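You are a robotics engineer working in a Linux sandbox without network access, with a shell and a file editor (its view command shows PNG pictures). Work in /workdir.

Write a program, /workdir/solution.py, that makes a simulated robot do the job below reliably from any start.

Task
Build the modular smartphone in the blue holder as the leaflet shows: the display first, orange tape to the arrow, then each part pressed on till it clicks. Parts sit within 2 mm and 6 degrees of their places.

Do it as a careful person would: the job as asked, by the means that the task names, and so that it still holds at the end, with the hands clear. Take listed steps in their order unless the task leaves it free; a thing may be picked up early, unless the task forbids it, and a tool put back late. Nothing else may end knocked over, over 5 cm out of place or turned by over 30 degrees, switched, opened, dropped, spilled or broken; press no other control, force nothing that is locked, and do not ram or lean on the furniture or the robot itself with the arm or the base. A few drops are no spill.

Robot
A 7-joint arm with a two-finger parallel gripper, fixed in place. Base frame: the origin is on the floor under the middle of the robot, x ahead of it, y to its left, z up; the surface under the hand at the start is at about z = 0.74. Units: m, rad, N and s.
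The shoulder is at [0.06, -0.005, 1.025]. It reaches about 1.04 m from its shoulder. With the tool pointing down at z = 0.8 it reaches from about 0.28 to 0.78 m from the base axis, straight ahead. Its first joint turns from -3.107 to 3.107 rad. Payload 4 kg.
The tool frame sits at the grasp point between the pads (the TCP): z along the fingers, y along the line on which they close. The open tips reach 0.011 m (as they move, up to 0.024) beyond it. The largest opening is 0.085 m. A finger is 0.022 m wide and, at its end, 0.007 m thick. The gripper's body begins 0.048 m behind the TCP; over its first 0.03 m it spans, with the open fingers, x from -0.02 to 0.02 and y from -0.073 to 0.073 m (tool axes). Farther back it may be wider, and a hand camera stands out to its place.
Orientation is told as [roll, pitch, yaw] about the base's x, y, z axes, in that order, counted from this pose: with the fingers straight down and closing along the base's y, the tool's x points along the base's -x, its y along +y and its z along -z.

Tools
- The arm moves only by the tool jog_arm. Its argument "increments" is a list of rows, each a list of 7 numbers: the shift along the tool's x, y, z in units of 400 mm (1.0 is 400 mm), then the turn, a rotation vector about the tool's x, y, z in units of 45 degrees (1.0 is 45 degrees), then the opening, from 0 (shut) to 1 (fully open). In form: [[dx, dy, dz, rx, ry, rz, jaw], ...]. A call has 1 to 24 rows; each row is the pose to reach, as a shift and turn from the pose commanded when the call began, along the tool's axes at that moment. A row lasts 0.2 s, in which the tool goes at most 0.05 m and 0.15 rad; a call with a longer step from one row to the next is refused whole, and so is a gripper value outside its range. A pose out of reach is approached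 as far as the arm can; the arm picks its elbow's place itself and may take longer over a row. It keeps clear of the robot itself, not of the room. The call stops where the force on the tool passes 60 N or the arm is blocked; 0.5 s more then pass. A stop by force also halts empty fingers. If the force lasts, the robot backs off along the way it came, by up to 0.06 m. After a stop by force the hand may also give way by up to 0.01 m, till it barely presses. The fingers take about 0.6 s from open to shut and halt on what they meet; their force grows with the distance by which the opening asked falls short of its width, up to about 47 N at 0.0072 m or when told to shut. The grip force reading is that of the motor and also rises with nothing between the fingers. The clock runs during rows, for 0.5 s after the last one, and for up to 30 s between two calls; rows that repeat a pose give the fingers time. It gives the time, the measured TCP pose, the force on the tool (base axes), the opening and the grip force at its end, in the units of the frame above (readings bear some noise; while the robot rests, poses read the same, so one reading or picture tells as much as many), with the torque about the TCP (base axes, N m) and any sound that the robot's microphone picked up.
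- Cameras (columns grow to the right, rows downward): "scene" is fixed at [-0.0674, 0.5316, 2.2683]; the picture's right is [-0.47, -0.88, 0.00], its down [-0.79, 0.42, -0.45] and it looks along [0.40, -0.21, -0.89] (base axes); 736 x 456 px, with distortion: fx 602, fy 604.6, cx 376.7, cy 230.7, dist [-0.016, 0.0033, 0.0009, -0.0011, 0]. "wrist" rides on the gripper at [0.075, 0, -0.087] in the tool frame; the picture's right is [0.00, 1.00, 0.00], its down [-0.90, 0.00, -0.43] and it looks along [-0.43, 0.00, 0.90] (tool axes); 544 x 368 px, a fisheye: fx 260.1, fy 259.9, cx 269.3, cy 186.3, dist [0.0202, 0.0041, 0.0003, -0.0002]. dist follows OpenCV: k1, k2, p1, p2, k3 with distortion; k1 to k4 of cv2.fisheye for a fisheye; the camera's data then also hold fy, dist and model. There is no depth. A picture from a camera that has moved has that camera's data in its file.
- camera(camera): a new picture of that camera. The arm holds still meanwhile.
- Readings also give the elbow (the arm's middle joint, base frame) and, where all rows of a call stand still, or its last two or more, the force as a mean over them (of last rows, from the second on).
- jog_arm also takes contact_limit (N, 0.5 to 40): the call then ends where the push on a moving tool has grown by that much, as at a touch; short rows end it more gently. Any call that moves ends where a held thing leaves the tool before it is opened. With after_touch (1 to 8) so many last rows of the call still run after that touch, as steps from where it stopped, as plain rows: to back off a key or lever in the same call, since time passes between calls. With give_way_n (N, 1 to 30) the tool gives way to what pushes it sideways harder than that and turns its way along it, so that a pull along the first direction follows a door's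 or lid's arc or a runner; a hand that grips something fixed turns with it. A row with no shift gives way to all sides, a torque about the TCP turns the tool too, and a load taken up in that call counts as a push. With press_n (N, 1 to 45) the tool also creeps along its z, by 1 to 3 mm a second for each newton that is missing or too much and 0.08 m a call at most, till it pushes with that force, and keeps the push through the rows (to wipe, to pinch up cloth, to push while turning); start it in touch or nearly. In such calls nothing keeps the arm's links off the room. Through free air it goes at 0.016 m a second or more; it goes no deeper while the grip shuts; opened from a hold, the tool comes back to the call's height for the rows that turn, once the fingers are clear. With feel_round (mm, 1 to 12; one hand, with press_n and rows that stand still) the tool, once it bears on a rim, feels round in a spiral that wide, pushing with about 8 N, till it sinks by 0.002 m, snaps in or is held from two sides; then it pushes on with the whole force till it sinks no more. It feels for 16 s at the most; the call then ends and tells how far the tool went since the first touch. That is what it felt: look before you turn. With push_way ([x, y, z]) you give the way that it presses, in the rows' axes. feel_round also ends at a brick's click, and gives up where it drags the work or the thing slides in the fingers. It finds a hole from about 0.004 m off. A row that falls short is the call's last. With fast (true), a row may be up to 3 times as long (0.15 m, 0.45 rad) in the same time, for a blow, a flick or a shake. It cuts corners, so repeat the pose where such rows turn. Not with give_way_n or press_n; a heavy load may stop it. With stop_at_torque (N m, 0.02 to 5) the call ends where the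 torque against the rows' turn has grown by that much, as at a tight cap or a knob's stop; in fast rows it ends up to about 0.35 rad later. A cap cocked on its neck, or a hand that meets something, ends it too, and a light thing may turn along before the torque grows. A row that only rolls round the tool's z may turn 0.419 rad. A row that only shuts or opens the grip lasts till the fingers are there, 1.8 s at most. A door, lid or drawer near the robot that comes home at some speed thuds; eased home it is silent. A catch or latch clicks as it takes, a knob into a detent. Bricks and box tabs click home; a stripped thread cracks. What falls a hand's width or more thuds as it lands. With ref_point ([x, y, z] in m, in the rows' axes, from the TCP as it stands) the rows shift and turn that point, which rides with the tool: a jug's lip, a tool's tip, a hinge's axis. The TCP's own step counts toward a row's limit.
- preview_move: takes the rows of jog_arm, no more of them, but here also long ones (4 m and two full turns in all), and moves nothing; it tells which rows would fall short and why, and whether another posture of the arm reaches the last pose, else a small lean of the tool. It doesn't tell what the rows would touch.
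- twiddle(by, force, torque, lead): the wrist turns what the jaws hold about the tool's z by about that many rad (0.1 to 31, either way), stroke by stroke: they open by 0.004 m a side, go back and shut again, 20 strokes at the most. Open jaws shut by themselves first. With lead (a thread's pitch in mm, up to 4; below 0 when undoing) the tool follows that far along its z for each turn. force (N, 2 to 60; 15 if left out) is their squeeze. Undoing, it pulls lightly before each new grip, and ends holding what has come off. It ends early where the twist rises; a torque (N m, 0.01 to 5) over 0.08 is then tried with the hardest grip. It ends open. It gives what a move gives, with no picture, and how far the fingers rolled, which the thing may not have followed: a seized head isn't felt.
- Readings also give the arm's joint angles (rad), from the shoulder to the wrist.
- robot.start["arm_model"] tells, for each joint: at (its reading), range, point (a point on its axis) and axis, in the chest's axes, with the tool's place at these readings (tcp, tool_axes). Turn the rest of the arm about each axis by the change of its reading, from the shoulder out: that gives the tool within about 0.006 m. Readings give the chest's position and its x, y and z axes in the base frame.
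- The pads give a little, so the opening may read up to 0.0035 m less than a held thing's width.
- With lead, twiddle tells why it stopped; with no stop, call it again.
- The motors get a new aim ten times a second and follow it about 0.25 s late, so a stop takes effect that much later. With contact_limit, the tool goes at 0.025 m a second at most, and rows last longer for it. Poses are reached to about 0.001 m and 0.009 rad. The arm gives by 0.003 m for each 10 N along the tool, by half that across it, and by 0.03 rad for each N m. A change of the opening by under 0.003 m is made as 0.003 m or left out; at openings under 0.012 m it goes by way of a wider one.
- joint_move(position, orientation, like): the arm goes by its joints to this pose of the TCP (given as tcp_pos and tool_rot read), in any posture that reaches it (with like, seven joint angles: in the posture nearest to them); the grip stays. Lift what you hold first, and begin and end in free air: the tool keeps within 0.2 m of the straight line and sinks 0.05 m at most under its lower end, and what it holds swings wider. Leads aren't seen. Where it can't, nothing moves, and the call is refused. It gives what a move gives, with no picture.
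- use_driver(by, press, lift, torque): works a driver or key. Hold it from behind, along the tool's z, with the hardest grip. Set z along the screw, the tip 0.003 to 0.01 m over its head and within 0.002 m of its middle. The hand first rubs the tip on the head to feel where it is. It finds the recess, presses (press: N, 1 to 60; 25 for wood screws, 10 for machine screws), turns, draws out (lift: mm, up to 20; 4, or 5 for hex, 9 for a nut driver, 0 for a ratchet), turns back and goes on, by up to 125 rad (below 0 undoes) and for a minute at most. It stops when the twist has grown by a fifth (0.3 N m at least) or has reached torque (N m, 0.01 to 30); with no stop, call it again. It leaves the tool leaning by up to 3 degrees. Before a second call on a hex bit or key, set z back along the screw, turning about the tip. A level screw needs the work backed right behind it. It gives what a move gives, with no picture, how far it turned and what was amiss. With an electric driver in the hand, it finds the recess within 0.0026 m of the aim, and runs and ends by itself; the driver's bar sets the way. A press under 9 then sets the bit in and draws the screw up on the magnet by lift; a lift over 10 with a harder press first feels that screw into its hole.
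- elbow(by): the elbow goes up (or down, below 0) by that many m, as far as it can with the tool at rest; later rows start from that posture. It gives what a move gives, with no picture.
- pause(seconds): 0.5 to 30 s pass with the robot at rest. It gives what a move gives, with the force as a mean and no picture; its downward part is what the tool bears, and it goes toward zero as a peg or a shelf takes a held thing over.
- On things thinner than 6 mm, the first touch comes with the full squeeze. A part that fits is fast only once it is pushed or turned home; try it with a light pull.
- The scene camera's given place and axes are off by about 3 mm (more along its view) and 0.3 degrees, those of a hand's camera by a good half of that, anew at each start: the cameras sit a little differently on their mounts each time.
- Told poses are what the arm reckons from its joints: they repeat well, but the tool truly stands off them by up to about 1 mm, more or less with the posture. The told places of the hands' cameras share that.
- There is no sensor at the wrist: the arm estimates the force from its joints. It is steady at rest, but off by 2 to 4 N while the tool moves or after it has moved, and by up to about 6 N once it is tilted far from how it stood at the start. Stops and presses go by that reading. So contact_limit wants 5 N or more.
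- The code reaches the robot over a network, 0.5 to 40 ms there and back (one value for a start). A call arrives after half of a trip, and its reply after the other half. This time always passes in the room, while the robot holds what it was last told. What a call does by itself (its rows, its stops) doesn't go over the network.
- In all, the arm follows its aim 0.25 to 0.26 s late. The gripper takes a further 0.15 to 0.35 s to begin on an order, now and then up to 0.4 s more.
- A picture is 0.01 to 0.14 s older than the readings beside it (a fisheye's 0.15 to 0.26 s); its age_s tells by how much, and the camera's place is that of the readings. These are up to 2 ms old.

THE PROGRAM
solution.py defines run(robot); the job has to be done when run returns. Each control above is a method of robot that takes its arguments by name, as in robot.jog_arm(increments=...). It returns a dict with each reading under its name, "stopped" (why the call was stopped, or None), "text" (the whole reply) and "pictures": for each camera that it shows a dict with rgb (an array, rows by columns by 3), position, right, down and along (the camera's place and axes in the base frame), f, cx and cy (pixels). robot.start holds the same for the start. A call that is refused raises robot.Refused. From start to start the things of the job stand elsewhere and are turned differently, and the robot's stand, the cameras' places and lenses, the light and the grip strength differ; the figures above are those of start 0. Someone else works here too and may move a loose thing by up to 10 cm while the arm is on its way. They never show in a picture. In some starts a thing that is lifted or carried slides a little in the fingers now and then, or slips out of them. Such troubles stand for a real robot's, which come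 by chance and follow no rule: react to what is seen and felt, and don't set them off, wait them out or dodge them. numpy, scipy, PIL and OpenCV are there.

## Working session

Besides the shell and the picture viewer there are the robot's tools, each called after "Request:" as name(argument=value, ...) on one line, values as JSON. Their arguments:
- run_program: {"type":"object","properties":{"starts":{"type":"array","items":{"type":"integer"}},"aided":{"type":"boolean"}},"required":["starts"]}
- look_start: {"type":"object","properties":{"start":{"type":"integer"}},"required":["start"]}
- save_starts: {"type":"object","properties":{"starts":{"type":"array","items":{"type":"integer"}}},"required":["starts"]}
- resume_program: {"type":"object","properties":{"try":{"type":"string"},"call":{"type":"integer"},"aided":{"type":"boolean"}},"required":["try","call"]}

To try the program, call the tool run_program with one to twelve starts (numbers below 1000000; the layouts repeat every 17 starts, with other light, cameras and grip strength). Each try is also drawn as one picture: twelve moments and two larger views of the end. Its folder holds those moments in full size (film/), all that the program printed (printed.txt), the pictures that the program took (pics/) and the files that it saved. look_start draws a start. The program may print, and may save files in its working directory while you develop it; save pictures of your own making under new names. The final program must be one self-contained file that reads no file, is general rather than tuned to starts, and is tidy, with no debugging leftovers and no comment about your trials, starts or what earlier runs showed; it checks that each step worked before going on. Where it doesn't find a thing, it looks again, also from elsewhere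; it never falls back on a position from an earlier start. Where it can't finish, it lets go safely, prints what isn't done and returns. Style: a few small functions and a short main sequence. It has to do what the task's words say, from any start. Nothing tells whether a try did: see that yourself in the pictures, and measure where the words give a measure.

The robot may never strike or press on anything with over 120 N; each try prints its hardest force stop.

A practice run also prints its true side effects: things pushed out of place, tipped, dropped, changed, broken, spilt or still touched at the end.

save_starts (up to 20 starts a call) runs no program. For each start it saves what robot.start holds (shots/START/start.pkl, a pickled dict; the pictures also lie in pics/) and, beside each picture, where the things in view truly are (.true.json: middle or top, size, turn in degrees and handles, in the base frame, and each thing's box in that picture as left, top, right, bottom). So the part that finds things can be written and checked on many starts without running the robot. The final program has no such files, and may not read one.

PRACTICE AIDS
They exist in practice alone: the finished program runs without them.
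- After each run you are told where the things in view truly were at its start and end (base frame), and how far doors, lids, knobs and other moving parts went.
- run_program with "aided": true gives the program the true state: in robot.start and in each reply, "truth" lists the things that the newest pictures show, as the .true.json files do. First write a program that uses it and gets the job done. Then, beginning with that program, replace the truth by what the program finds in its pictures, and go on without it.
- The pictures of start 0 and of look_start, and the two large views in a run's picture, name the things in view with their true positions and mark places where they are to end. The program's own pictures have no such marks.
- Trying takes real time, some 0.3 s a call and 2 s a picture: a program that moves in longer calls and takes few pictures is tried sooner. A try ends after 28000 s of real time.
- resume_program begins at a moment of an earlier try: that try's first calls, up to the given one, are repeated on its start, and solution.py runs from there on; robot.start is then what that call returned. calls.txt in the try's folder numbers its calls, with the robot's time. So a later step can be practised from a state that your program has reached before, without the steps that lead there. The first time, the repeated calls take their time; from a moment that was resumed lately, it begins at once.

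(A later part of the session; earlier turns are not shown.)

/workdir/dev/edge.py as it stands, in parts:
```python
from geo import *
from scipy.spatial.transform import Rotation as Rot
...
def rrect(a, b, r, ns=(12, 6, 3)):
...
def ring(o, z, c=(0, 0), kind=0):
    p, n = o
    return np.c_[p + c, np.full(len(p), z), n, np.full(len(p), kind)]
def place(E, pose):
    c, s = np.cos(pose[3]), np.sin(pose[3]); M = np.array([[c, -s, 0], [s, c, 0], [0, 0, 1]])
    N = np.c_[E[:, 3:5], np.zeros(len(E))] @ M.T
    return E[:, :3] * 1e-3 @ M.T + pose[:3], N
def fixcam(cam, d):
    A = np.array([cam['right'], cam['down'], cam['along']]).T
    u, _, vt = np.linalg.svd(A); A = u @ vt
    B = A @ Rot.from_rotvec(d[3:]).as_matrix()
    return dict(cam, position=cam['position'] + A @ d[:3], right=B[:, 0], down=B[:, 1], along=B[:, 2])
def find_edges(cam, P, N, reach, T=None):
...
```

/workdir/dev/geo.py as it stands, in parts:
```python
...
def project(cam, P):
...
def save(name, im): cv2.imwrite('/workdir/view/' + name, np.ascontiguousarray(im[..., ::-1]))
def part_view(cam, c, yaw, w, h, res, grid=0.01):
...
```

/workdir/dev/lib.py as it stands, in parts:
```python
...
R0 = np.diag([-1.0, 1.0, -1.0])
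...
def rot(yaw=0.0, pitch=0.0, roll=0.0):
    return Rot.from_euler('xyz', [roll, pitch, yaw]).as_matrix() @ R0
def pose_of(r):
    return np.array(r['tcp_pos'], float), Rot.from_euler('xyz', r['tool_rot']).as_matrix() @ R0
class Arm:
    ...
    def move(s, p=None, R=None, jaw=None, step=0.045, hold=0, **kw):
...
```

View /workdir/view/a.png

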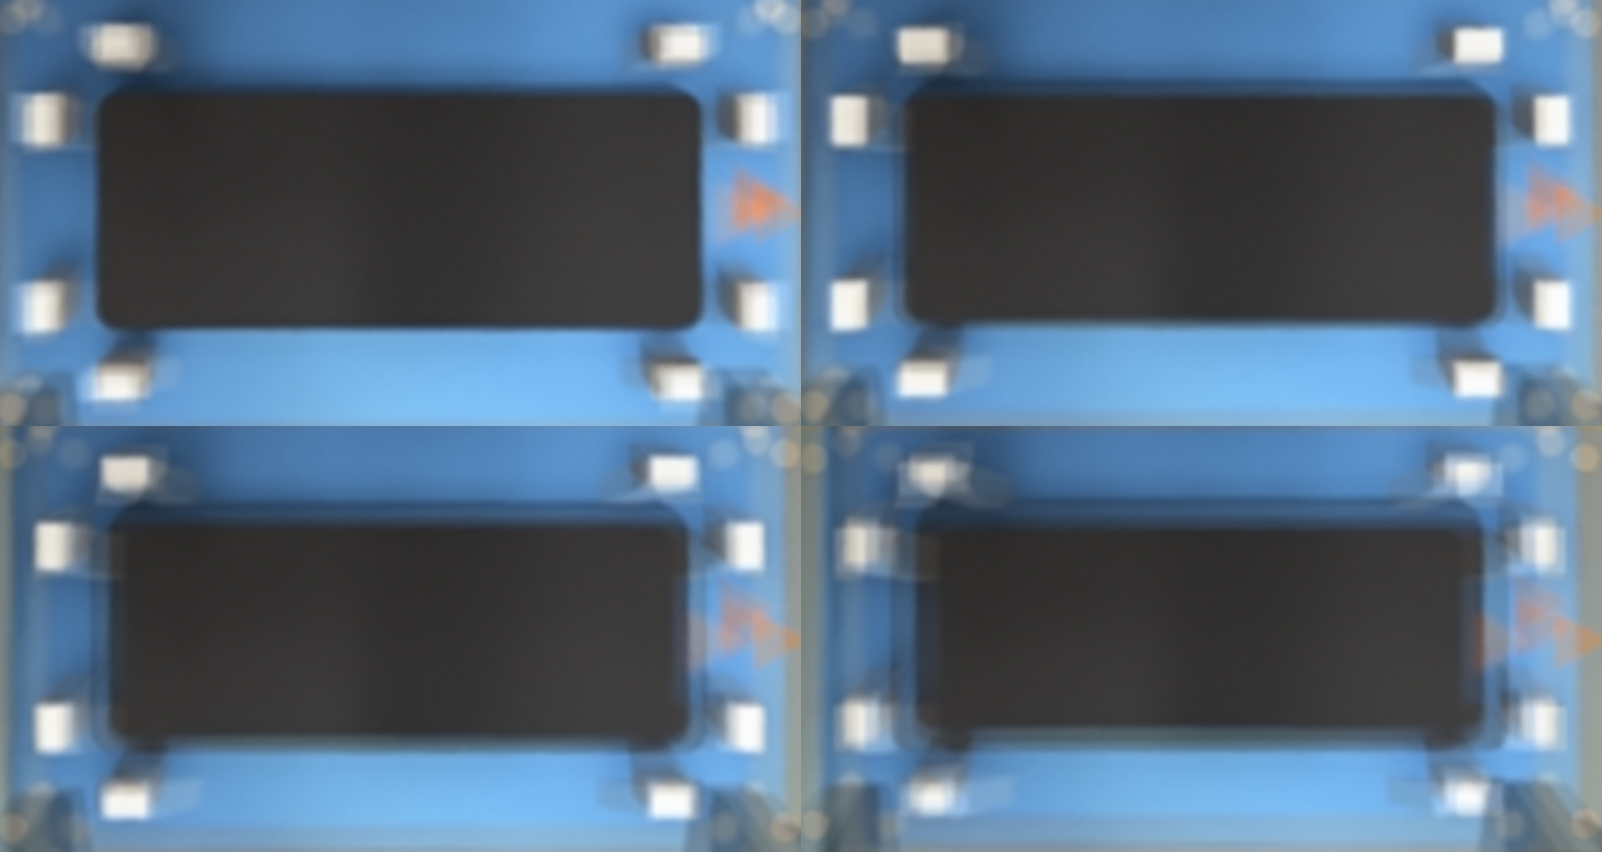

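```bash
cd /workdir; cat > dev/fing.py <<'EOF'
import sys; sys.path.insert(0,'dev')
from edge import *
from lib import R0
S=pickle.load(open('runs/005_start15/shots.pkl','rb'))
x=pickle.load(open('dev/x15.pkl','rb'))
def tip(w): return 0.011+np.sqrt(0.0575**2-(w/2-0.0055)**2)-0.044
ims=[]
for s in [s for s in S if s[0]=='fingers']:
    c=fixcam(s[1],x[4:10]); p=np.array(s[3]); R=Rot.from_euler('xyz',s[4]).as_matrix()@R0; w=s[5]
    print(w,R.T@(s[1]['position']-p),R.T@s[1]['along'],R.T@s[1]['right'])
    F=10
    big=cv2.resize(c['rgb'],None,fx=F,fy=F,interpolation=cv2.INTER_CUBIC); big=(255*(big/255.)**0.7).astype(np.uint8)
    row=[]
    for sg in(-1,1):
        for a,b in [((11,0,0),(11,7,0)),((11,0,0),(-11,0,0)),((11,0,0),(11,0,-37)),((11,7,0),(11,7,-37)),((-11,0,0),(-11,0,-37))]:
            for t in np.linspace(0,1,12):
                v=(np.array(a)*(1-t)+np.array(b)*t)*1e-3
                q=project(c,p+R@[v[0],sg*(w/2+v[1]),tip(w)+v[2]])
                cv2.circle(big,tuple(((q+.5)*F-.5).round().astype(int).tolist()),1,(255,0,0),-1)
        q=(project(c,p+R@[0,sg*(w/2+.003),tip(w)])*F).astype(int)
        row.append(big[q[1]-150:q[1]+400,q[0]-190:q[0]+190])
    ims.append(np.hstack(row))
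save('a.png',np.vstack([np.hstack([ims[0],ims[1]]),np.hstack([ims[3],ims[4]])]))
EOF
python3 dev/fing.py
```

```text
0.0852 [ 0.07472743 -0.00061835 -0.08744763] [-4.29673649e-01 -4.98327167e-04  9.02974931e-01] [5.18879145e-04 1.00003497e+00 7.98829806e-04]
0.0592 [ 0.07472743 -0.00061835 -0.08744763] [-4.29573451e-01 -4.97268914e-04  9.03074727e-01] [5.18879145e-04 1.00003497e+00 7.98829806e-04]
0.0384 [ 0.07472723 -0.00061885 -0.08754763] [-4.29573451e-01 -4.97268914e-04  9.03074727e-01] [5.18879145e-04 1.00003497e+00 7.98829806e-04]
0.0172 [ 0.07472743 -0.00061835 -0.08744763] [-4.29573451e-01 -4.97268914e-04  9.03074727e-01] [5.18879145e-04 1.00003497e+00 7.98829806e-04]
0.0 [ 0.07472743 -0.00061835 -0.08744763] [-4.29573451e-01 -4.97268914e-04  9.03074727e-01] [5.18879145e-04 1.00003497e+00 7.98829806e-04]
```

View /workdir/view/a.png

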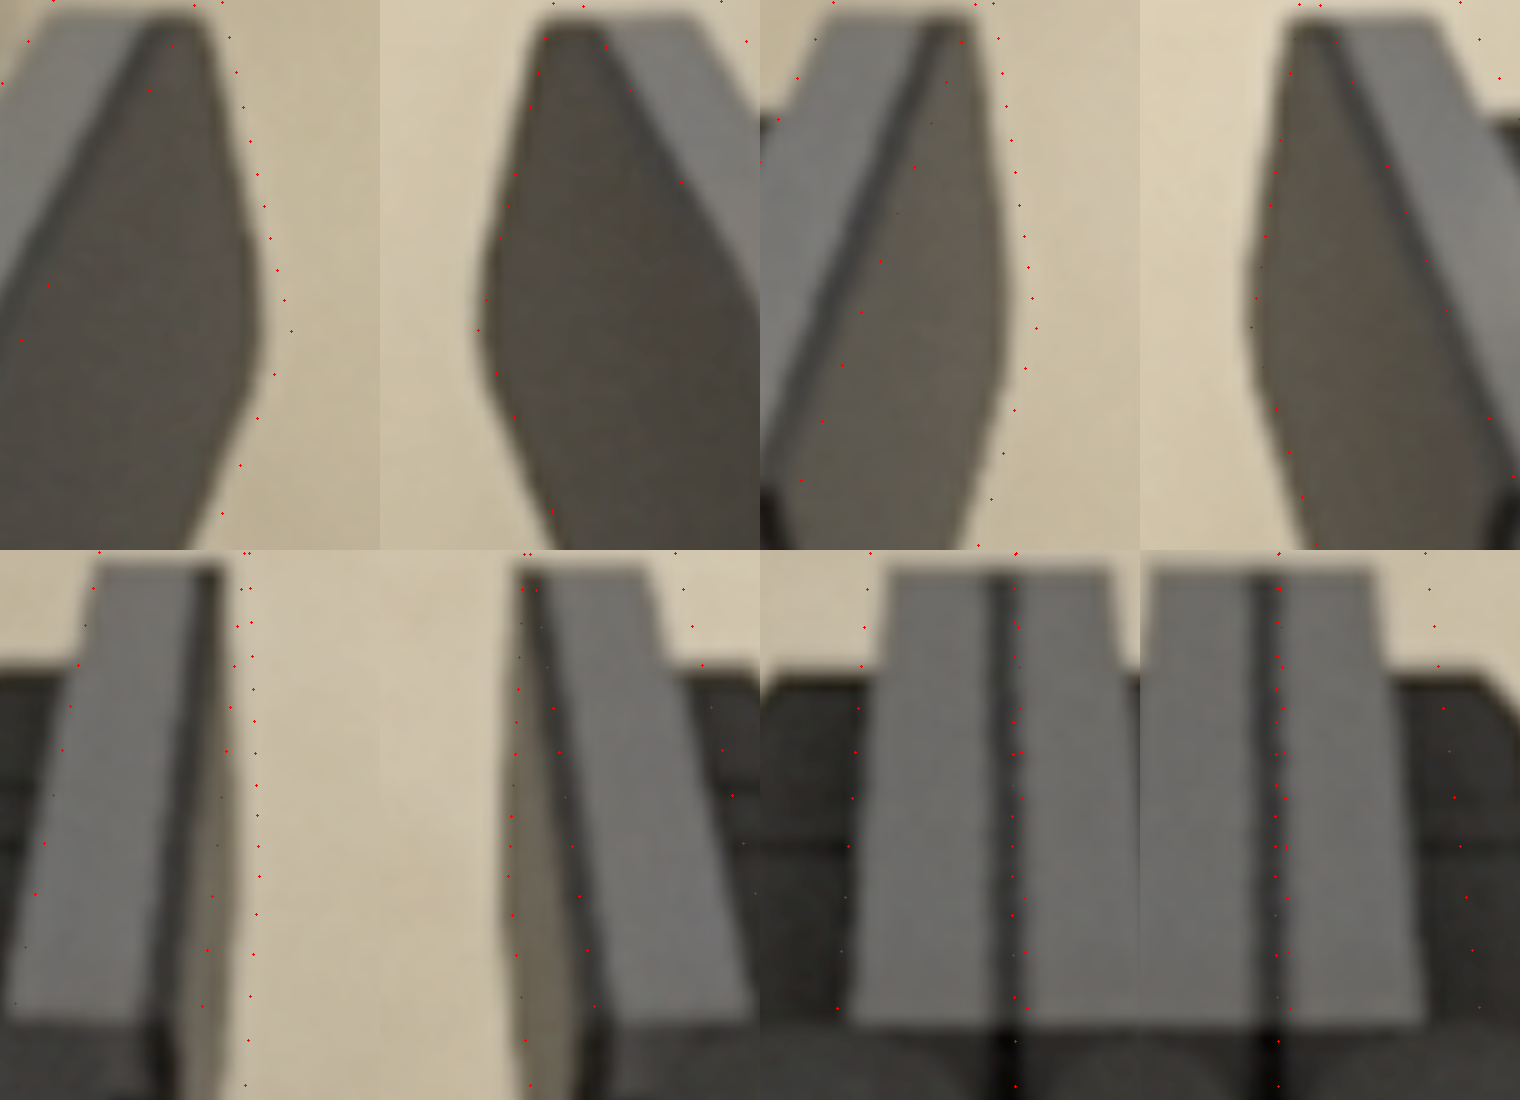

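```bash
cd /workdir; cat > dev/t1.py <<'EOF'
import sys; sys.path.insert(0,'dev')
from edge import *
from lib import R0
np.set_printoptions(suppress=True,precision=2,linewidth=200)
for f in ('runs/005_start15/shots.pkl','runs/004_start15/shots.pkl'):
  S=pickle.load(open(f,'rb'))
  for s in S[::2]:
    p=np.array(s[3]); R=Rot.from_euler('xyz',s[4]).as_matrix()@R0
    print(s[0],np.array(s[4]),R.T@(s[1]['position']-p)*1e3,R.T@s[1]['along']*1e3,R.T@s[1]['right']*1e3, s[1]['age_s'])
for i in range(17):
    d=pickle.load(open(f'shots/{i}/start.pkl','rb')); c=d['pictures']['wrist']
    p=np.array(d['tcp_pos']); R=Rot.from_euler('xyz',d['tool_rot']).as_matrix()@R0
    print(i,R.T@(c['position']-p)*1e3,R.T@c['along']*1e3,R.T@c['right']*1e3,c['cx'],c['cy'],c['dist'])
EOF
python3 dev/t1.py
```

```text
over [0.   0.   3.14] [ 75.    -1.02 -87.4 ] [-430.39    0.04  902.61] [   1.49 1000.01    0.7 ] 0.216
holder [-0.    0.3  -3.14] [ 74.85  -0.7  -87.69] [-429.67   -1.31  903.06] [   0.37 1000.02    1.61] 0.226
holder [-0.    0.   -1.57] [ 75.98  -0.21 -87.65] [-429.71    1.15  903.04] [   1.   1000.02   -0.9 ] 0.202
holder [ 0.   -0.45 -3.14] [ 74.9   -0.71 -87.26] [-430.8    -0.76  902.47] [  -0.01 1000.01    0.89] 0.211
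holder [-0.   -0.01  1.58] [ 74.26   0.41 -87.37] [-429.99    0.24  902.86] [   0.81 1000.02    0.1 ] 0.22
holder [-0.01  0.   -3.14] [ 75.1   -0.72 -87.3 ] [-431.38    0.1   902.11] [   1.01 1000.04    0.3 ] 0.208
fingers [-0.01 -0.   -3.14] [ 74.73  -0.62 -87.45] [-429.57   -0.5   903.07] [   0.52 1000.03    0.8 ] 0.213
fingers [-0.01 -0.   -3.14] [ 74.73  -0.62 -87.45] [-429.57   -0.5   903.07] [   0.52 1000.03    0.8 ] 0.213
side [ 0.   -0.61  1.57] [ 74.25   0.44 -86.86] [-431.12    0.59  902.33] [  -0.16 1000.     -0.74] 0.196
side [ 0.   -0.61  1.57] [ 74.3    0.55 -87.13] [-430.45    0.52  902.6 ] [   0.63 1000.01   -0.31] 0.219
side [ 0.   -0.6   1.57] [ 74.45   0.15 -86.62] [-431.35    0.22  902.17] [   0.38 1000.01   -0.14] 0.224
side [-0.01 -0.6  -3.13] [ 75.11  -0.73 -87.1 ] [-431.46    1.06  902.18] [   1.68 1000.05   -0.28] 0.211
side [-0.   -0.6   1.58] [ 74.13   0.09 -86.69] [-430.49    0.7   902.55] [   0.56 1000.01   -0.53] 0.208
side [ 0.   -0.61  1.57] [ 74.55   0.16 -87.31] [-429.86    1.32  902.92] [   0.98 1000.01   -1.04] 0.214
over [-0.  0.  0.] [ 75.27   1.14 -87.25] [-430.71    1.71  902.54] [   2.3 1000.    -0.7] 0.227
leaf [ 0.   -0.65  0.  ] [ 75.21   0.9  -87.59] [-430.24    0.6   902.75] [   0.36 1000.     -0.52] 0.22
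leaf [-0.   -0.65  0.  ] [ 74.94   0.92 -87.77] [-430.04    2.51  902.85] [   0.5 1000.    -2.5] 0.221
leaf [-0.   -0.65  0.  ] [ 75.28   0.62 -87.65] [-429.98    2.41  902.93] [   1.04 1000.     -2.29] 0.198
leaf [ 0.   -0.65  0.  ] [ 75.19   0.8  -87.45] [-430.3     0.9   902.67] [   0.45 1000.     -0.72] 0.209
leaf [ 0.   -0.65  0.  ] [ 75.27   0.7  -87.51] [-429.84    1.    902.95] [   0.73 1000.     -0.69] 0.2
leaf [-0.   -0.65  0.  ] [ 75.31   0.83 -87.29] [-430.1     1.81  902.77] [   0.4 1000.    -1.8] 0.201
leaf [-0.   -0.65  0.  ] [ 75.35   0.72 -87.57] [-430.44    1.71  902.65] [   0.32 1000.     -1.74] 0.212
top [-0. -0.  0.] [ 75.02   0.48 -87.45] [-429.49    1.24  903.06] [   0.4 1000.    -1.1] 0.227
top [-0. -0.  0.] [ 75.42   0.68 -87.35] [-429.59    1.04  902.96] [   0.7 1000.    -0.8] 0.227
top [-0. -0.  0.] [ 75.12   0.28 -87.75] [-429.89    0.94  902.86] [   0.1 1000.    -1.1] 0.214
top [-0. -0.  0.] [ 75.32   0.78 -87.35] [-429.9     1.54  902.86] [   0.4 1000.    -1.5] 0.224
top [ 0. -0.  0.] [ 75.22   0.95 -87.75] [-429.1     0.24  903.36] [   0.6 1000.     0.1] 0.201
top [0. 0. 0.] [ 75.3    0.85 -87.3 ] [-430.9    -0.06  902.4 ] [   0.4 1000.     0.2] 0.211
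top [ 0. -0.  0.] [ 75.22   0.85 -87.55] [-429.4    -0.16  903.06] [   0.4 1000.     0.4] 0.202
top [ 0. -0.  0.] [ 75.42   0.85 -87.55] [-429.     -0.06  903.26] [   0.3 1000.     0.2] 0.202
0 [ 75.33  -0.1  -87.15] [-428.49    0.7   903.56] [   0.3 1000.    -0.7] 269.3 186.3 [ 0.02  0.    0.   -0.  ]
1 [ 74.92  -0.85 -87.55] [-429.09    0.26  903.26] [   1.8 1000.     0.6] 269.3 186.3 [ 0.02  0.    0.   -0.  ]
2 [ 75.8  -0.3 -87.4] [-430.1   -1.2  902.8] [   0.2 1000.     1.4] 269.3 186.3 [ 0.02  0.    0.   -0.  ]
3 [ 74.8  -0.6 -87.3] [-430.     1.3  902.9] [   1.3 1000.    -0.8] 269.3 186.3 [ 0.02  0.    0.   -0.  ]
4 [ 74.7   0.8 -87.2] [-429.7   -1.7  903. ] [  -0.5 1000.     1.7] 269.3 186.3 [ 0.02  0.    0.   -0.  ]
5 [ 75.77  -0.6  -87.25] [-430.21    0.1   902.64] [  -1.2 1000.    -0.6] 269.3 186.3 [ 0.02  0.    0.   -0.  ]
6 [ 75.53  -0.27 -87.25] [-430.6    -2.17  902.56] [  -0.8 1000.     2. ] 269.3 186.3 [ 0.02  0.    0.   -0.  ]
7 [ 75.8  -0.4 -87.3] [-430.7    0.2  902.5] [   0.2 1000.    -0.2] 269.3 186.3 [ 0.02  0.    0.   -0.  ]
8 [ 74.53   0.4  -87.45] [-428.09    0.2   903.76] [   1.6 1000.     0.4] 269.3 186.3 [ 0.02  0.    0.   -0.  ]
9 [ 74.6  -0.5 -87.6] [-430.3   -2.   902.7] [  -1.7 1000.     1.3] 269.3 186.3 [ 0.02  0.    0.   -0.  ]
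10 [ 75.7   0.5 -87.4] [-431.4    0.1  902.2] [  -0.5 1000.    -0.4] 269.3 186.3 [ 0.02  0.    0.   -0.  ]
11 [ 75.2   0.6 -87.4] [-429.7    0.9  903. ] [   0. 1000.   -1.] 269.3 186.3 [ 0.02  0.    0.   -0.  ]
12 [ 75.9   0.1 -87.6] [-430.3   -0.4  902.7] [  -1.5 1000.    -0.3] 269.3 186.3 [ 0.02  0.    0.   -0.  ]
13 [ 76.1   0.2 -87.3] [-429.3   -1.   903.2] [  -0.4 1000.     0.9] 269.3 186.3 [ 0.02  0.    0.   -0.  ]
14 [ 75.     0.62 -87.5 ] [-431.4    -2.27  902.1 ] [   0.4 1000.     2.8] 269.3 186.3 [ 0.02  0.    0.   -0.  ]
15 [ 75.37   0.95 -87.45] [-431.01    0.34  902.44] [   0.5 1000.    -0.1] 269.3 186.3 [ 0.02  0.    0.   -0.  ]
16 [ 74.93   0.9  -87.35] [-430.8    -0.1   902.46] [   1.7 1000.     0.9] 269.3 186.3 [ 0.02  0.    0.   -0.  ]
```

```bash
cd /workdir; cat > dev/cal2.py <<'EOF'
import sys; sys.path.insert(0,'dev')
from edge import *
np.set_printoptions(suppress=True,precision=3,linewidth=200)
S=pickle.load(open('runs/005_start15/shots.pkl','rb'))
C=[s[1] for s in S if s[0]=='holder']
th=np.arcsin(0.43); MOUNT=np.array([[0,1,0],[-np.cos(th),0,-np.sin(th)],[-np.sin(th),0,np.cos(th)]]).T
def tool(c):
    A=np.array([c['right'],c['down'],c['along']]).T; u,_,vt=np.linalg.svd(A); R=u@vt@MOUNT.T
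    return c['position']-R@[0.0751,0,-0.0874],R
def tip(w): return 0.011+np.sqrt(0.0575**2-(w/2-0.0055)**2)-0.044
def model(g):
    sd,sz,pr,dr,gr=g
    E=[ring(rrect(170+gr,96+gr,pr,(20,10,2)),8), ring(rrect(170+gr,96+gr,pr,(20,10,2)),0,kind=1), ring(rrect(122+gr,48+gr,dr,(20,8,2)),16,kind=2), ring(rrect(122+gr,48+gr,dr,(20,8,2)),8,kind=1)]
    for i in(-1,1):
        for j in(-1,1): E.append(ring(rrect(sd,sd,sd/2,(0,0,3)),sz,(i*78,j*41)))
    return np.vstack(E)
x=np.r_[pickle.load(open('dev/x15.pkl','rb'))[:10],6.2,9.2,6,4,0]
sc=np.r_[1e-3,1e-3,1e-3,1e-2,[1e-3]*3,[1e-2]*3,np.ones(5)]
for reach in (3,2,1.5,1.5):
    M=[]
    for c in C:
        cc=fixcam(c,x[4:10]); E=model(x[10:]); P,N=place(E,x[:4])
        facing=((cc['position']-P)*N).sum(1)>0
        q,n,ok=find_edges(cc,P,N,reach)
        ok&=np.where(E[:,5]==1,facing,np.where(E[:,5]==2,~facing,True))
        M.append((q,n,ok))
    def res(y):
        r=[]
        P,N=place(model(y[10:]),y[:4])
        for c,(q,n,ok) in zip(C,M): r.append(((project(fixcam(c,y[4:10]),P)-q)*n).sum(1)[ok])
        return np.r_[np.concatenate(r),(y[2]-0.74)*1e5]
    s=least_squares(res,x,x_scale=sc,loss='cauchy',f_scale=0.4); x=s.x
    print(reach,np.median(abs(s.fun)).round(3),x[:4].round(4),(x[4:7]*1e3).round(2),np.degrees(x[7:10]).round(2),x[10:])
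pickle.dump(x,open('dev/x15b.pkl','wb'))
def finger(w,g):
    xn,xf,t,dw=g; P=[];T=[]
    for sg in(-1,1):
        for a,b,n in [((xn,0.8,0),(xn,t-.8,0),6),((xn-4,0,0),(-xf+3,0,0),8),((xn,t,-1.5),(xn,t,-6),5),((-xf,0,-4),(-xf,0,-20),8)]:
            a,b=np.array(a,float),np.array(b,float)
            for k in np.linspace(0,1,n):
                v=(a+(b-a)*k)*1e-3; P.append([v[0],sg*(w/2+v[1]+dw*1e-3),tip(w)+v[2]]); T.append((b-a)*[1,sg,1]/np.linalg.norm(b-a))
    return np.array(P),np.array(T)
for s in [s for s in S if s[0]=='fingers'][:4]:
    c=fixcam(s[1],x[4:10]); p,R=tool(s[1]); g=np.array([10.5,10.5,6.5,0])
    for reach in(3,2,1.5):
        P,T=finger(s[5],g); q,n,ok=find_edges(c,p+P@R.T,None,reach,T@R.T)
        r=least_squares(lambda g:((project(c,p+finger(s[5],g)[0]@R.T)-q)*n).sum(1)[ok],g,loss='cauchy',f_scale=.4); g=r.x
    print(s[5],g,np.median(abs(r.fun)),ok.sum()); print(r.fun.round(1))
EOF
python3 dev/cal2.py
cat > dev/t2.py <<'EOF'
import sys; sys.path.insert(0,'dev')
from edge import *
x=pickle.load(open('dev/x15b.pkl','rb'))
S=pickle.load(open('runs/004_start15/shots.pkl','rb'))
T=[fixcam(s[1],x[4:10]) for s in S if s[0]=='top']
S=pickle.load(open('runs/005_start15/shots.pkl','rb'))
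D=[fixcam(s[1],x[4:10]) for s in S if s[0]=='side']
y=np.radians(-91)
a=[part_view(c,[0.5090,0.2954,0.7545],y,0.15,0.066,0.0001) for c in (T[2],D[7])]
save('a.png',np.vstack(a))
a=[part_view(c,[0.412,0.183,0.7536],y,0.05,0.06,0.0001,0.005) for c in (T[6],D[6],T[5])]
b=[part_view(c,[0.507,0.181,0.758],y,0.075,0.06,0.0001) for c in (T[5],D[10])]
save('b.png',np.vstack([np.hstack(a)[:,:1500],np.hstack(b)[:,:1500]]))
EOF
python3 dev/t2.py
```

```text
3 0.224 [ 0.535  0.046  0.74  -1.57 ] [-1.19  0.64  0.38] [-0.22  0.06 -0.02] [ 6.228  9.165  6.404  4.35  -0.323]
2 0.218 [ 0.535  0.046  0.74  -1.57 ] [-1.18  0.6   0.38] [-0.23  0.06 -0.  ] [ 6.258  9.141  6.404  4.328 -0.335]
1.5 0.211 [ 0.535  0.046  0.74  -1.57 ] [-1.19  0.59  0.39] [-0.24  0.06 -0.01] [ 6.257  9.141  6.402  4.306 -0.329]
1.5 0.212 [ 0.535  0.046  0.74  -1.57 ] [-1.2   0.61  0.38] [-0.23  0.06 -0.01] [ 6.257  9.145  6.394  4.29  -0.333]
0.0852 [ 8.624 10.937  8.21   0.225] 0.2109197835214683 54
[ 0.1  0.2  0.   0.6  0.6  0.5  0.2  0.   0.4  0.1  0.   0.1  0.2  0.7  0.2  0.1  0.1  0.1  0.1  0.3  0.2  0.3  0.3  0.2  0.4  0.3  0.3  0.1  0.1  0.2  0.2  0.2  0.3  0.2  0.3  0.1  0.3  0.4  0.2
  0.3 -0.3  0.1  0.1  0.2  0.1  0.2  0.3  0.2  0.2  0.4  0.2  0.2  0.2  0.4]
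0.0592 [ 8.786 11.025  7.661  0.212] 0.1773513238486365 54
[ 0.1  0.1  0.   0.1  0.1  0.  -0.1  0.2  0.5  0.1  0.2  0.1  0.3  0.5  0.1  0.2  0.2  0.2  0.1  0.3  0.3  0.4  0.3  0.3  0.3  0.2  0.3  0.   0.1  0.1  0.   0.1  0.2  0.3  0.4  0.1  0.5  0.2 -0.
  0.3  0.1  0.2  0.2  0.2  0.2  0.2  0.3  0.3  0.3  0.2  0.2  0.3  0.2  0.2]
0.0384 [ 8.729 10.662  7.284  0.09 ] 0.28234474831291145 54
[-0.   0.5  0.6  0.6  0.6  0.6  0.4 -0.1  0.1  0.3  0.4  0.6  0.7  0.3  0.2  0.3  0.3  0.1  0.4  0.5  0.2  0.4  0.2  0.5  0.2  0.5  0.2  0.2  0.2  0.2  0.1  0.1  0.2  0.3  0.1  0.4  0.2  0.1  0.7
  0.5  0.3  0.3  0.1  0.2  0.2  0.3  0.   0.4  0.1  0.4  0.1  0.5  0.3  0.5]
0.0172 [ 8.881 11.533  6.851  0.232] 0.24659366994065712 54
[ 0.   0.   0.1  0.1  0.1  0.1  0.5  0.6  0.6  0.6  0.6 -0.   0.1  0.2  0.1  0.1  0.5  0.4  0.2  0.2  0.7  0.5  0.3  0.2  0.6  0.6  0.4  0.1  0.1  0.   0.1  0.1  0.1  0.2  0.3  0.8  0.7  0.6  0.5
  0.4  0.3  0.5  0.1  0.1  0.3  0.4  0.5 -0.   0.1  0.3  0.5  0.1  0.2  0.4]
```

View /workdir/view/a.png

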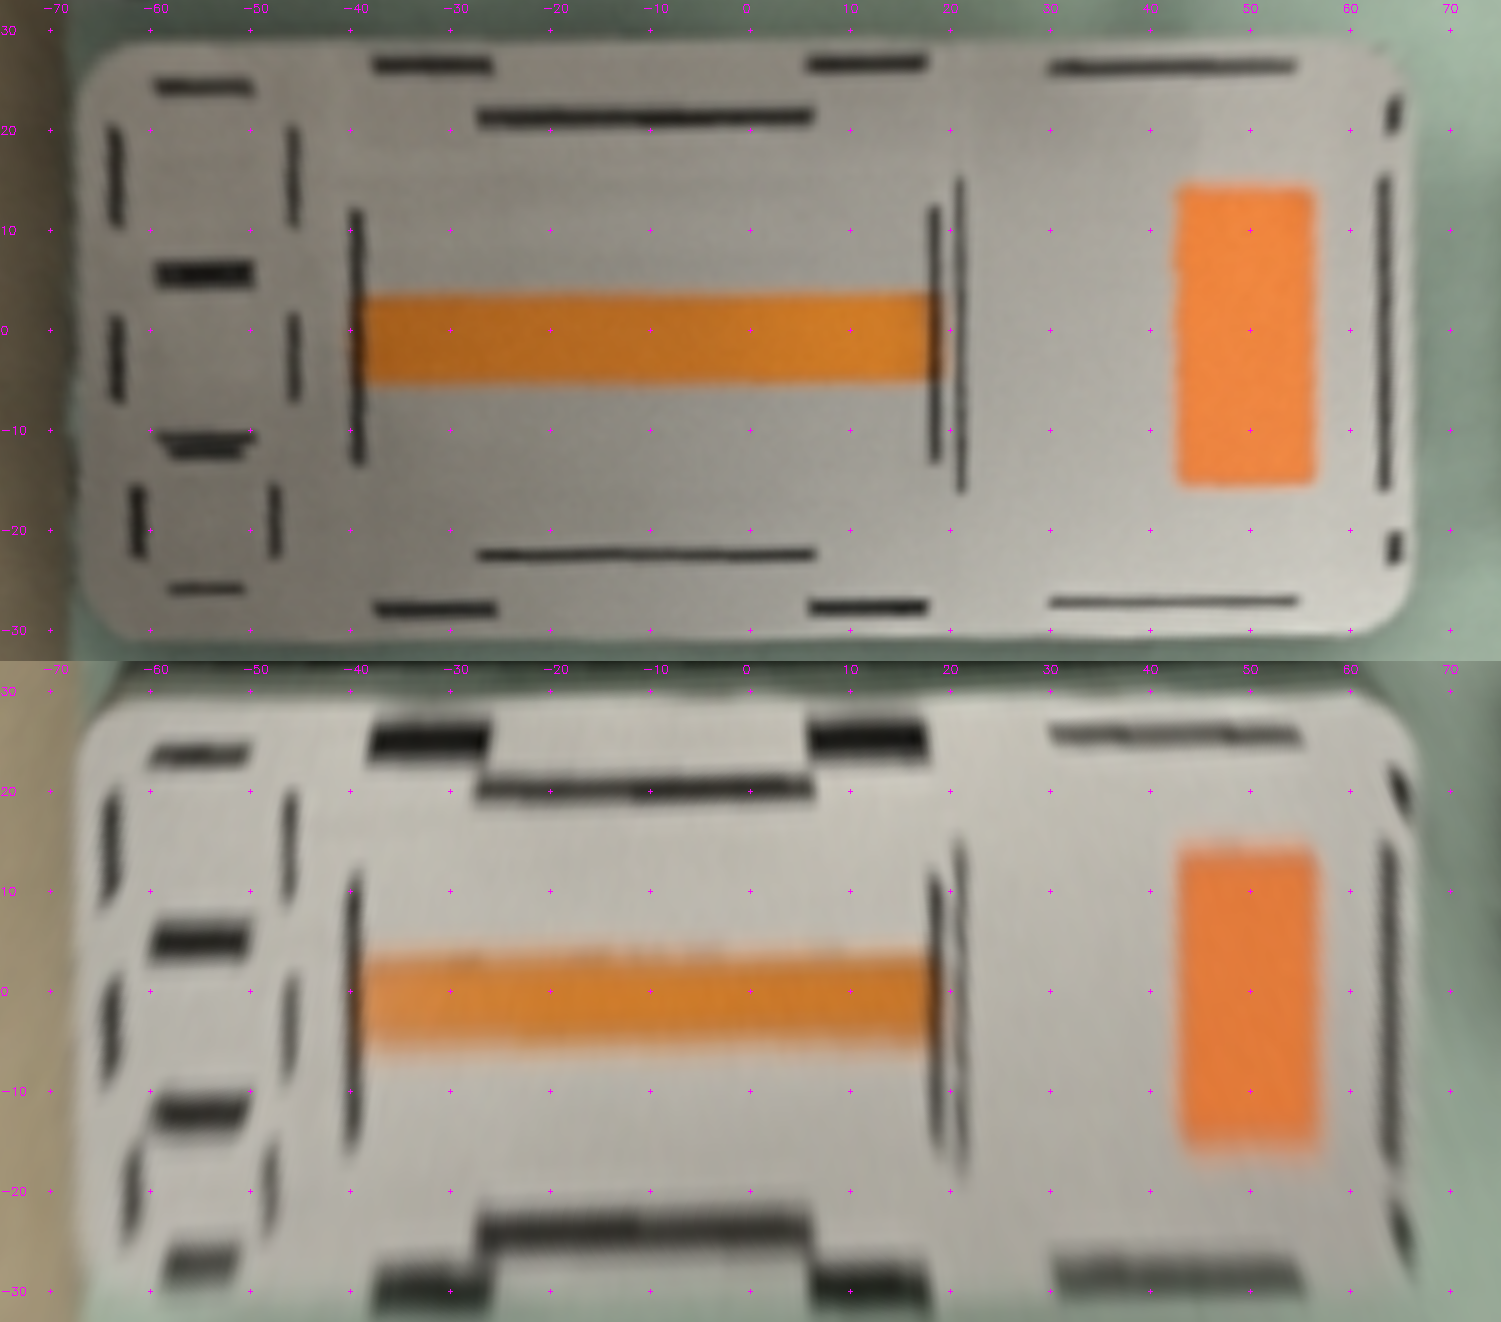

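View /workdir/view/b.png

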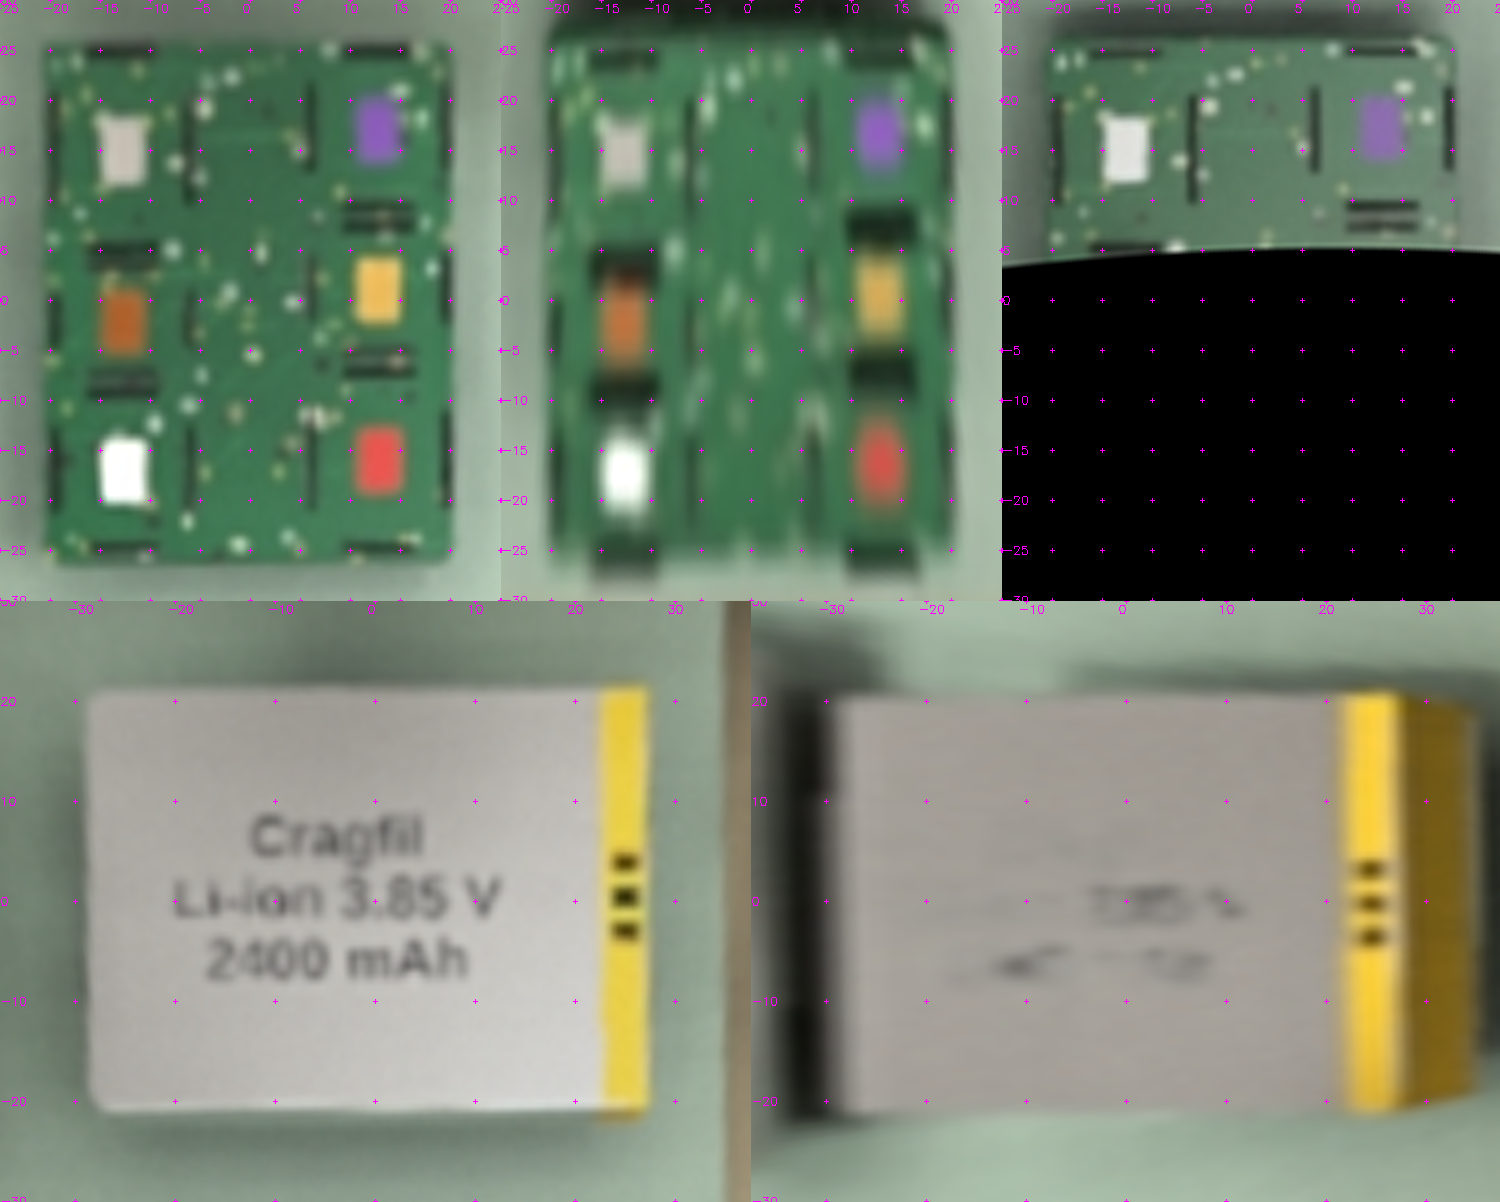

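```bash
cd /workdir; cat > dev/exp3.py <<'EOF'
import numpy as np, cv2, pickle
from scipy.spatial.transform import Rotation as Rot
from scipy.optimize import least_squares
np.set_printoptions(suppress=True, precision=4, linewidth=200)
th=np.arcsin(0.43); MOUNT=np.array([[0,1,0],[-np.cos(th),0,-np.sin(th)],[-np.sin(th),0,np.cos(th)]]).T
def tool(c):
    A=np.array([c['right'],c['down'],c['along']]).T; u,_,vt=np.linalg.svd(A); R=u@vt@MOUNT.T
    return c['position']-R@[0.0751,0,-0.0874],R
def tip(w): return 0.011+np.sqrt(0.0575**2-(w/2-0.0055)**2)-0.044
# name: a,b,h,r, seat u,v,z, axis, grip depth
PARTS=[('display module',134,60,3,7,0,0,0,'v',5),('core frame',134,60,2.5,7,0,0,3,'v',2.2),
 ('vibration motor',12,12,6,6,-54,-18,5.5,'u',4),('charging port module',16,14,6,1,-54,-2.1,5.5,'u',4),('speaker module',16,16,6,1.5,-54,16,5.5,'u',4),
 ('module bracket',18,53,5,1,-54,0,7.5,'u',3),('logic board',41,52,1.6,1,42.7,0,5.5,'v',1.6),
 ('sim holder',12,14,5,1,29.9,-17,7,'u',3.2),('radio shield',12,9,5,1,29.9,-2.1,7,'u',3.2),('processor shield',12,18,5,1,29.9,15,7,'u',3.2),
 ('earpiece module',12,16,5,1,55.5,-16,7,'u',3.2),('zoom camera',12,11,5,1,55.5,1.1,7,'u',3.2),('wide camera',12,14,5,1,55.5,17,7,'u',3.2),
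 ('slim battery',56,42,6,1,-10,0,5.5,'v',4),('charging coil',40,46,5,1,-12,0,7.5,'v',3.5),('teal back shell',134,60,10,7,0,0,5.5,'v',7),
 ('camera bezel',17,33,4,3,55.5,9,15.5,'u',3),('lens ring',14,14,4,7,55.5,17,19.5,'u',3),('lens ring',14,14,4,7,55.5,1.1,19.5,'u',3)]
def run(robot):
    a = Arm(robot); shots = []
    X=np.array(XCAL); H=X[:4]
    def snap(tag):
        r = robot.camera(camera='wrist'); c=r['pictures']['wrist']
        shots.append((tag, c, r.get('truth'), a.last['tcp_pos'], a.last['tool_rot'], a.last['gripper_width']))
        a.truth=r.get('truth'); a.tp,a.tR=tool(c)
        return fixcam(c,X[4:10])
    def say(tag):
        r=a.last; print('   ',tag,a.p.round(4),r['tcp_pos'],r['wrist_force'],r['gripper_width'],r['grasp_force'],{k:v for k,v in r.items() if 'sound' in k or 'heard' in k})
    def precise(p,R):
        a.move(p,R,hold=1); snap('aim')
        a.move(a.p+p-a.tp,R@a.tR.T@a.R,hold=1); snap('aim2'); print('    err',((a.tp-p)*1e3).round(2),Rot.from_matrix(a.tR@R.T).as_rotvec(degrees=True).round(2))
    T=[(t['name'],t['centre'],t['yaw'],t['foot_top_z'][0]) for t in robot.start['truth']]+[('camera bezel',[0.552,-0.174,0.754],-94,0.752),('lens ring',[0.638,0.014,0.742],-90,0.74),('lens ring',[0.516,-0.142,0.747],-90,0.745)]
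    T+=[t for t in KNOWN if t[0] not in [q[0] for q in T]]
    r = robot.joint_move(position=[0.5, 0.05, 0.85], orientation=[0, 0, np.pi], like=[0.1, 0.4, 0, 1.6, 0, 1.1, 0])
    a.last = r; a.p, a.R = pose_of(r)
    try:
      for name,A,B,h,rad,su,sv,sz,axis,depth in PARTS:
        t=[t for t in T if t[0]==name][0]; T.remove(t)
        pose=np.r_[t[1][:2],t[3],np.radians(t[2])]
        turn=-np.pi/2 if axis=='u' else 0
        w=(A if axis=='u' else B)*1e-3
        a.move([pose[0],pose[1],0.81],rot(pose[3]+turn),jaw=1.0,hold=2)
        c=snap('look '+name)
        E=np.vstack([ring(rrect(A,B,rad,(10,10,3 if rad>2 else 0)),h,kind=2),ring(rrect(A,B,rad,(10,10,3 if rad>2 else 0)),0 if name not in('module bracket','charging coil') else h-1,kind=1)])
        p0=pose.copy()
        for reach in(2.5,2,1.5):
            P,N=place(E,pose); facing=((c['position']-P)*N).sum(1)>0
            q,n,ok=find_edges(c,P,N,reach); ok&=np.where(E[:,5]==1,facing,~facing)
            s=least_squares(lambda y:np.r_[((project(c,place(E,np.r_[y[:2],pose[2],y[2]])[0])-q)*n).sum(1)[ok],(y[2]-p0[3])*30],pose[[0,1,3]],x_scale=[1e-3,1e-3,1e-2],loss='cauchy',f_scale=0.4)
            pose[[0,1,3]]=s.x
        print(name,'fit-truth',((pose-p0)*1e3).round(2),np.median(abs(s.fun)).round(2))
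        R=rot(pose[3]+turn); g=np.r_[pose[:2],pose[2]+(h-depth)*1e-3+tip(w)]
        a.move(g+[0,0,0.012],R,jaw=min(1,(w+0.012)/0.085),hold=3)
        a.move(g,R,hold=1); snap('pre')
        a.move(a.p+g-a.tp,hold=1)
        a.move(jaw=max(0,(w-0.008)/0.085),hold=4); say('grip'); snap('gripped '+name); gz=a.tp[2]-pose[2]; off=a.tR.T@(pose[:3]-a.tp); print('    off',off*1e3)
        a.move([a.p[0],a.p[1],0.815],hold=1); say('lift'); snap('held '+name)
        S=place(np.array([[su,sv,16+sz,0,0,0.]]),H)[0][0]
        R=rot(H[3]+turn); off[1]=0; g=S-R@off
        a.move([g[0],g[1],0.815],R)
        precise(g+[0,0,0.004],R); say('hover'); f0=a.last['wrist_force'][2]; z0=a.p[2]; zr=a.last['tcp_pos'][2]
        for dz in (2,4,5,6,7,8,10,12,14,16,19,22):
            r=a.move([a.p[0],a.p[1],z0-dz*1e-3],hold=1)
            print('      cmd %5.1f at %5.1f F %s w %s'%(4-dz,4+(r['tcp_pos'][2]-zr)*1e3,r['wrist_force'],r['gripper_width']),r['tcp_pos'][:2],[l for l in r['text'].split('\n') if 'click' in l or 'sound' in l])
            if r['stopped'] or 'click' in r['text'] or r['wrist_force'][2]-f0>40: break
        snap('pressed '+name)
        a.move([a.p[0],a.p[1],z0-0.0045],hold=1); say('relaxed')
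        a.move(jaw=(w+0.004)/0.085,hold=3); say('open')
        a.move([a.p[0],a.p[1],0.815]); snap('placed '+name)
        for q in a.truth:
            if q['name']==name:
                d=np.array(q['centre'])-H[:3]; print('    TRUTH',q['centre'],q['yaw'],q['tilt'],q['foot_top_z'],'uv',round(-d[1]*1e3,1),round(d[0]*1e3,1))
    finally:
        pickle.dump(shots, open('shots.pkl', 'wb'))
EOF
python3 - <<'EOF'
import pickle,json,re
x=pickle.load(open('/workdir/dev/x15b.pkl','rb'))
T={}
for c in ['scene','wrist']:
    for t in json.load(open(f'/workdir/shots/15/pics/000_{c}.true.json'))['things']: T[t['name']]=(t['name'],t['centre'],t['yaw'],t['foot_top_z'][0])
src=open('/workdir/dev/geo.py').read()+open('/workdir/dev/edge.py').read().replace('from geo import *','')+open('/workdir/dev/lib.py').read()+f"XCAL={x[:10].tolist()}\nKNOWN={list(T.values())}\n"+open('/workdir/dev/exp3.py').read()
open('/workdir/solution.py','w').write(src)
EOF
```

```text
(no output)
```

Request:
run_program(starts=[15], aided=true)

```text
start 15: the program ran to its end; ended at 541 s after 590 calls; force stops 6, the hardest at 70 N; side effects: mp cover is still touched; picture: runs/006_start15/film.png
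truly, at the start (base frame, m): display module middle [0.414, 0.297, 0.753], turned -91.0 degrees; core frame middle [0.509, 0.295, 0.754], turned -91.0 degrees; speaker module middle [0.382, -0.085, 0.755], turned -94.0 degrees; charging port module middle [0.379, -0.137, 0.755], turned -94.0 degrees; vibration motor middle [0.375, -0.188, 0.755], turned -94.0 degrees; module bracket middle [0.546, -0.252, 0.754], turned -94.0 degrees; logic board middle [0.412, 0.183, 0.753], turned -91.0 degrees; processor shield middle [0.372, -0.24, 0.754], turned -94.0 degrees; radio shield middle [0.437, -0.088, 0.754], turned -94.0 degrees; sim holder middle [0.434, -0.14, 0.754], turned -94.0 degrees; wide camera middle [0.43, -0.192, 0.754], turned -94.0 degrees; zoom camera middle [0.427, -0.244, 0.754], turned -94.0 degrees; earpiece module middle [0.492, -0.092, 0.754], turned -94.0 degrees; slim battery middle [0.507, 0.181, 0.755], turned -91.0 degrees; charging coil middle [0.602, 0.18, 0.754], turned -91.0 degrees; teal back shell middle [0.604, 0.294, 0.755], turned -91.0 degrees
truly, at the end (base frame, m): display module middle [0.535, 0.045, 0.757], turned -90.0 degrees; core frame middle [0.524, 0.257, 0.758], turned -94.0 degrees; speaker module middle [0.557, 0.104, 0.762], turned -90.0 degrees; module bracket middle [0.541, 0.112, 0.764], turned -84.0 degrees; logic board middle [0.402, 0.184, 0.753], turned -91.0 degrees; processor shield middle [0.369, -0.274, 0.742], turned -91.0 degrees; zoom camera middle [0.428, -0.243, 0.754], turned -93.0 degrees; slim battery middle [0.512, 0.18, 0.755], turned -91.0 degrees; teal back shell middle [0.534, 0.05, 0.768], turned -89.0 degrees; camera bezel middle [0.551, -0.177, 0.754], turned -93.0 degrees; lens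 ring middle [0.554, -0.01, 0.771], turned 115.0 degrees; lens ring middle [0.536, -0.011, 0.771], turned 5.0 degrees; module parts board middle [0.472, -0.165, 0.748], turned -93.0 degrees; phone leaflet middle [0.789, 0.045, 0.873], turned -90.0 degrees; housing parts board middle [0.507, 0.255, 0.749], turned -91.0 degrees; spares board middle [0.51, -0.425, 0.749], turned -90.0 degrees
pped None [ 0.554  -0.0108  0.7843] [0.5541, -0.0108, 0.7939]
      cmd -18.0 at  -7.2 F [-12.3, 3.0, 41.6] w 0.0136 [0.5541, -0.0108] []
   stopped None [ 0.5541 -0.0108  0.8018] [0.5541, -0.0108, 0.7939]
    relaxed [ 0.5541 -0.0108  0.7939] [0.5541, -0.0108, 0.7939] [-7.4, 3.2, 27.3] 0.0136 50.3 {}
    open [ 0.5541 -0.0108  0.7939] [0.5542, -0.011, 0.794] [-0.4, 2.4, 0.7] 0.018 0.1 {}
   stopped None [ 0.5541 -0.0108  0.815 ] [0.5537, -0.0106, 0.8009]
    TRUTH [0.554, -0.009, 0.772] 115.0 1 [0.769, 0.774] uv 54.6 19.3
lens ring fit-truth [ 0.96  2.28  0.   -0.03] 0.48
    grip [ 0.5185 -0.1407  0.7708] [0.5181, -0.1409, 0.7707] [-1.5, 1.7, 2.7] 0.0136 49.1 {}
    off [-0.8009 -0.546  25.7914]
    lift [ 0.5185 -0.1407  0.815 ] [0.5181, -0.1411, 0.8151] [-1.6, 1.0, 0.8] 0.0136 50.4 {}
    err [-0.   -0.09 -0.71] [ 0.07 -0.09  0.06]
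    hover [ 0.5373 -0.0104  0.8047] [0.537, -0.0106, 0.8042] [-2.3, 0.8, -0.4] 0.0136 50.1 {}
      cmd   2.0 at   3.6 F [-2.0, 0.6, 0.0] w 0.0136 [0.5369, -0.0107] []
      cmd   0.0 at   1.1 F [-1.4, 1.6, 0.8] w 0.0136 [0.537, -0.0108] []
      cmd  -1.0 at   0.1 F [-2.0, 2.0, 1.0] w 0.0136 [0.5371, -0.0107] []
      cmd  -2.0 at  -0.8 F [-2.3, 2.6, 1.3] w 0.0136 [0.5369, -0.0106] []
      cmd  -3.0 at  -2.0 F [-2.4, 2.8, 0.6] w 0.0136 [0.5367, -0.0107] []
      cmd  -4.0 at  -2.9 F [-1.8, 3.2, 1.2] w 0.0136 [0.5368, -0.0107] []
      cmd  -6.0 at  -5.1 F [-2.0, 3.5, 1.9] w 0.0136 [0.5367, -0.0107] []
      cmd  -8.0 at  -5.6 F [-2.1, 3.1, 3.8] w 0.0136 [0.5372, -0.0107] []
   stopped None [ 0.5373 -0.0104  0.7907] [0.5375, -0.0108, 0.7947]
      cmd -10.0 at  -5.5 F [-4.2, 3.3, 8.9] w 0.0136 [0.5375, -0.0108] []
   stopped None [ 0.5375 -0.0108  0.7887] [0.5377, -0.0108, 0.7945]
      cmd -12.0 at  -5.7 F [-5.8, 2.6, 17.9] w 0.0136 [0.5377, -0.0108] []
   stopped None [ 0.5377 -0.0108  0.7857] [0.5379, -0.0107, 0.7942]
      cmd -15.0 at  -6.0 F [-11.2, 2.5, 34.8] w 0.0136 [0.5379, -0.0107] []
   stopped None [ 0.5379 -0.0107  0.7827] [0.5377, -0.0107, 0.7938]
      cmd -18.0 at  -6.4 F [-16.0, 3.5, 52.1] w 0.0136 [0.5377, -0.0107] []
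   stopped None [ 0.5377 -0.0107  0.8002] [0.5379, -0.0107, 0.7938]
    relaxed [ 0.5379 -0.0107  0.7938] [0.5379, -0.0107, 0.7938] [-13.8, 3.6, 44.7] 0.0136 50.1 {}
    open [ 0.5379 -0.0107  0.7938] [0.5389, -0.0113, 0.7939] [-1.8, 2.7, 1.8] 0.0184 0.1 {}
   stopped None [ 0.5379 -0.0107  0.815 ] [0.5379, -0.0114, 0.7933]
    TRUTH [0.554, -0.01, 0.771] 115.0 1 [0.769, 0.773] uv 55.6 19.3
```

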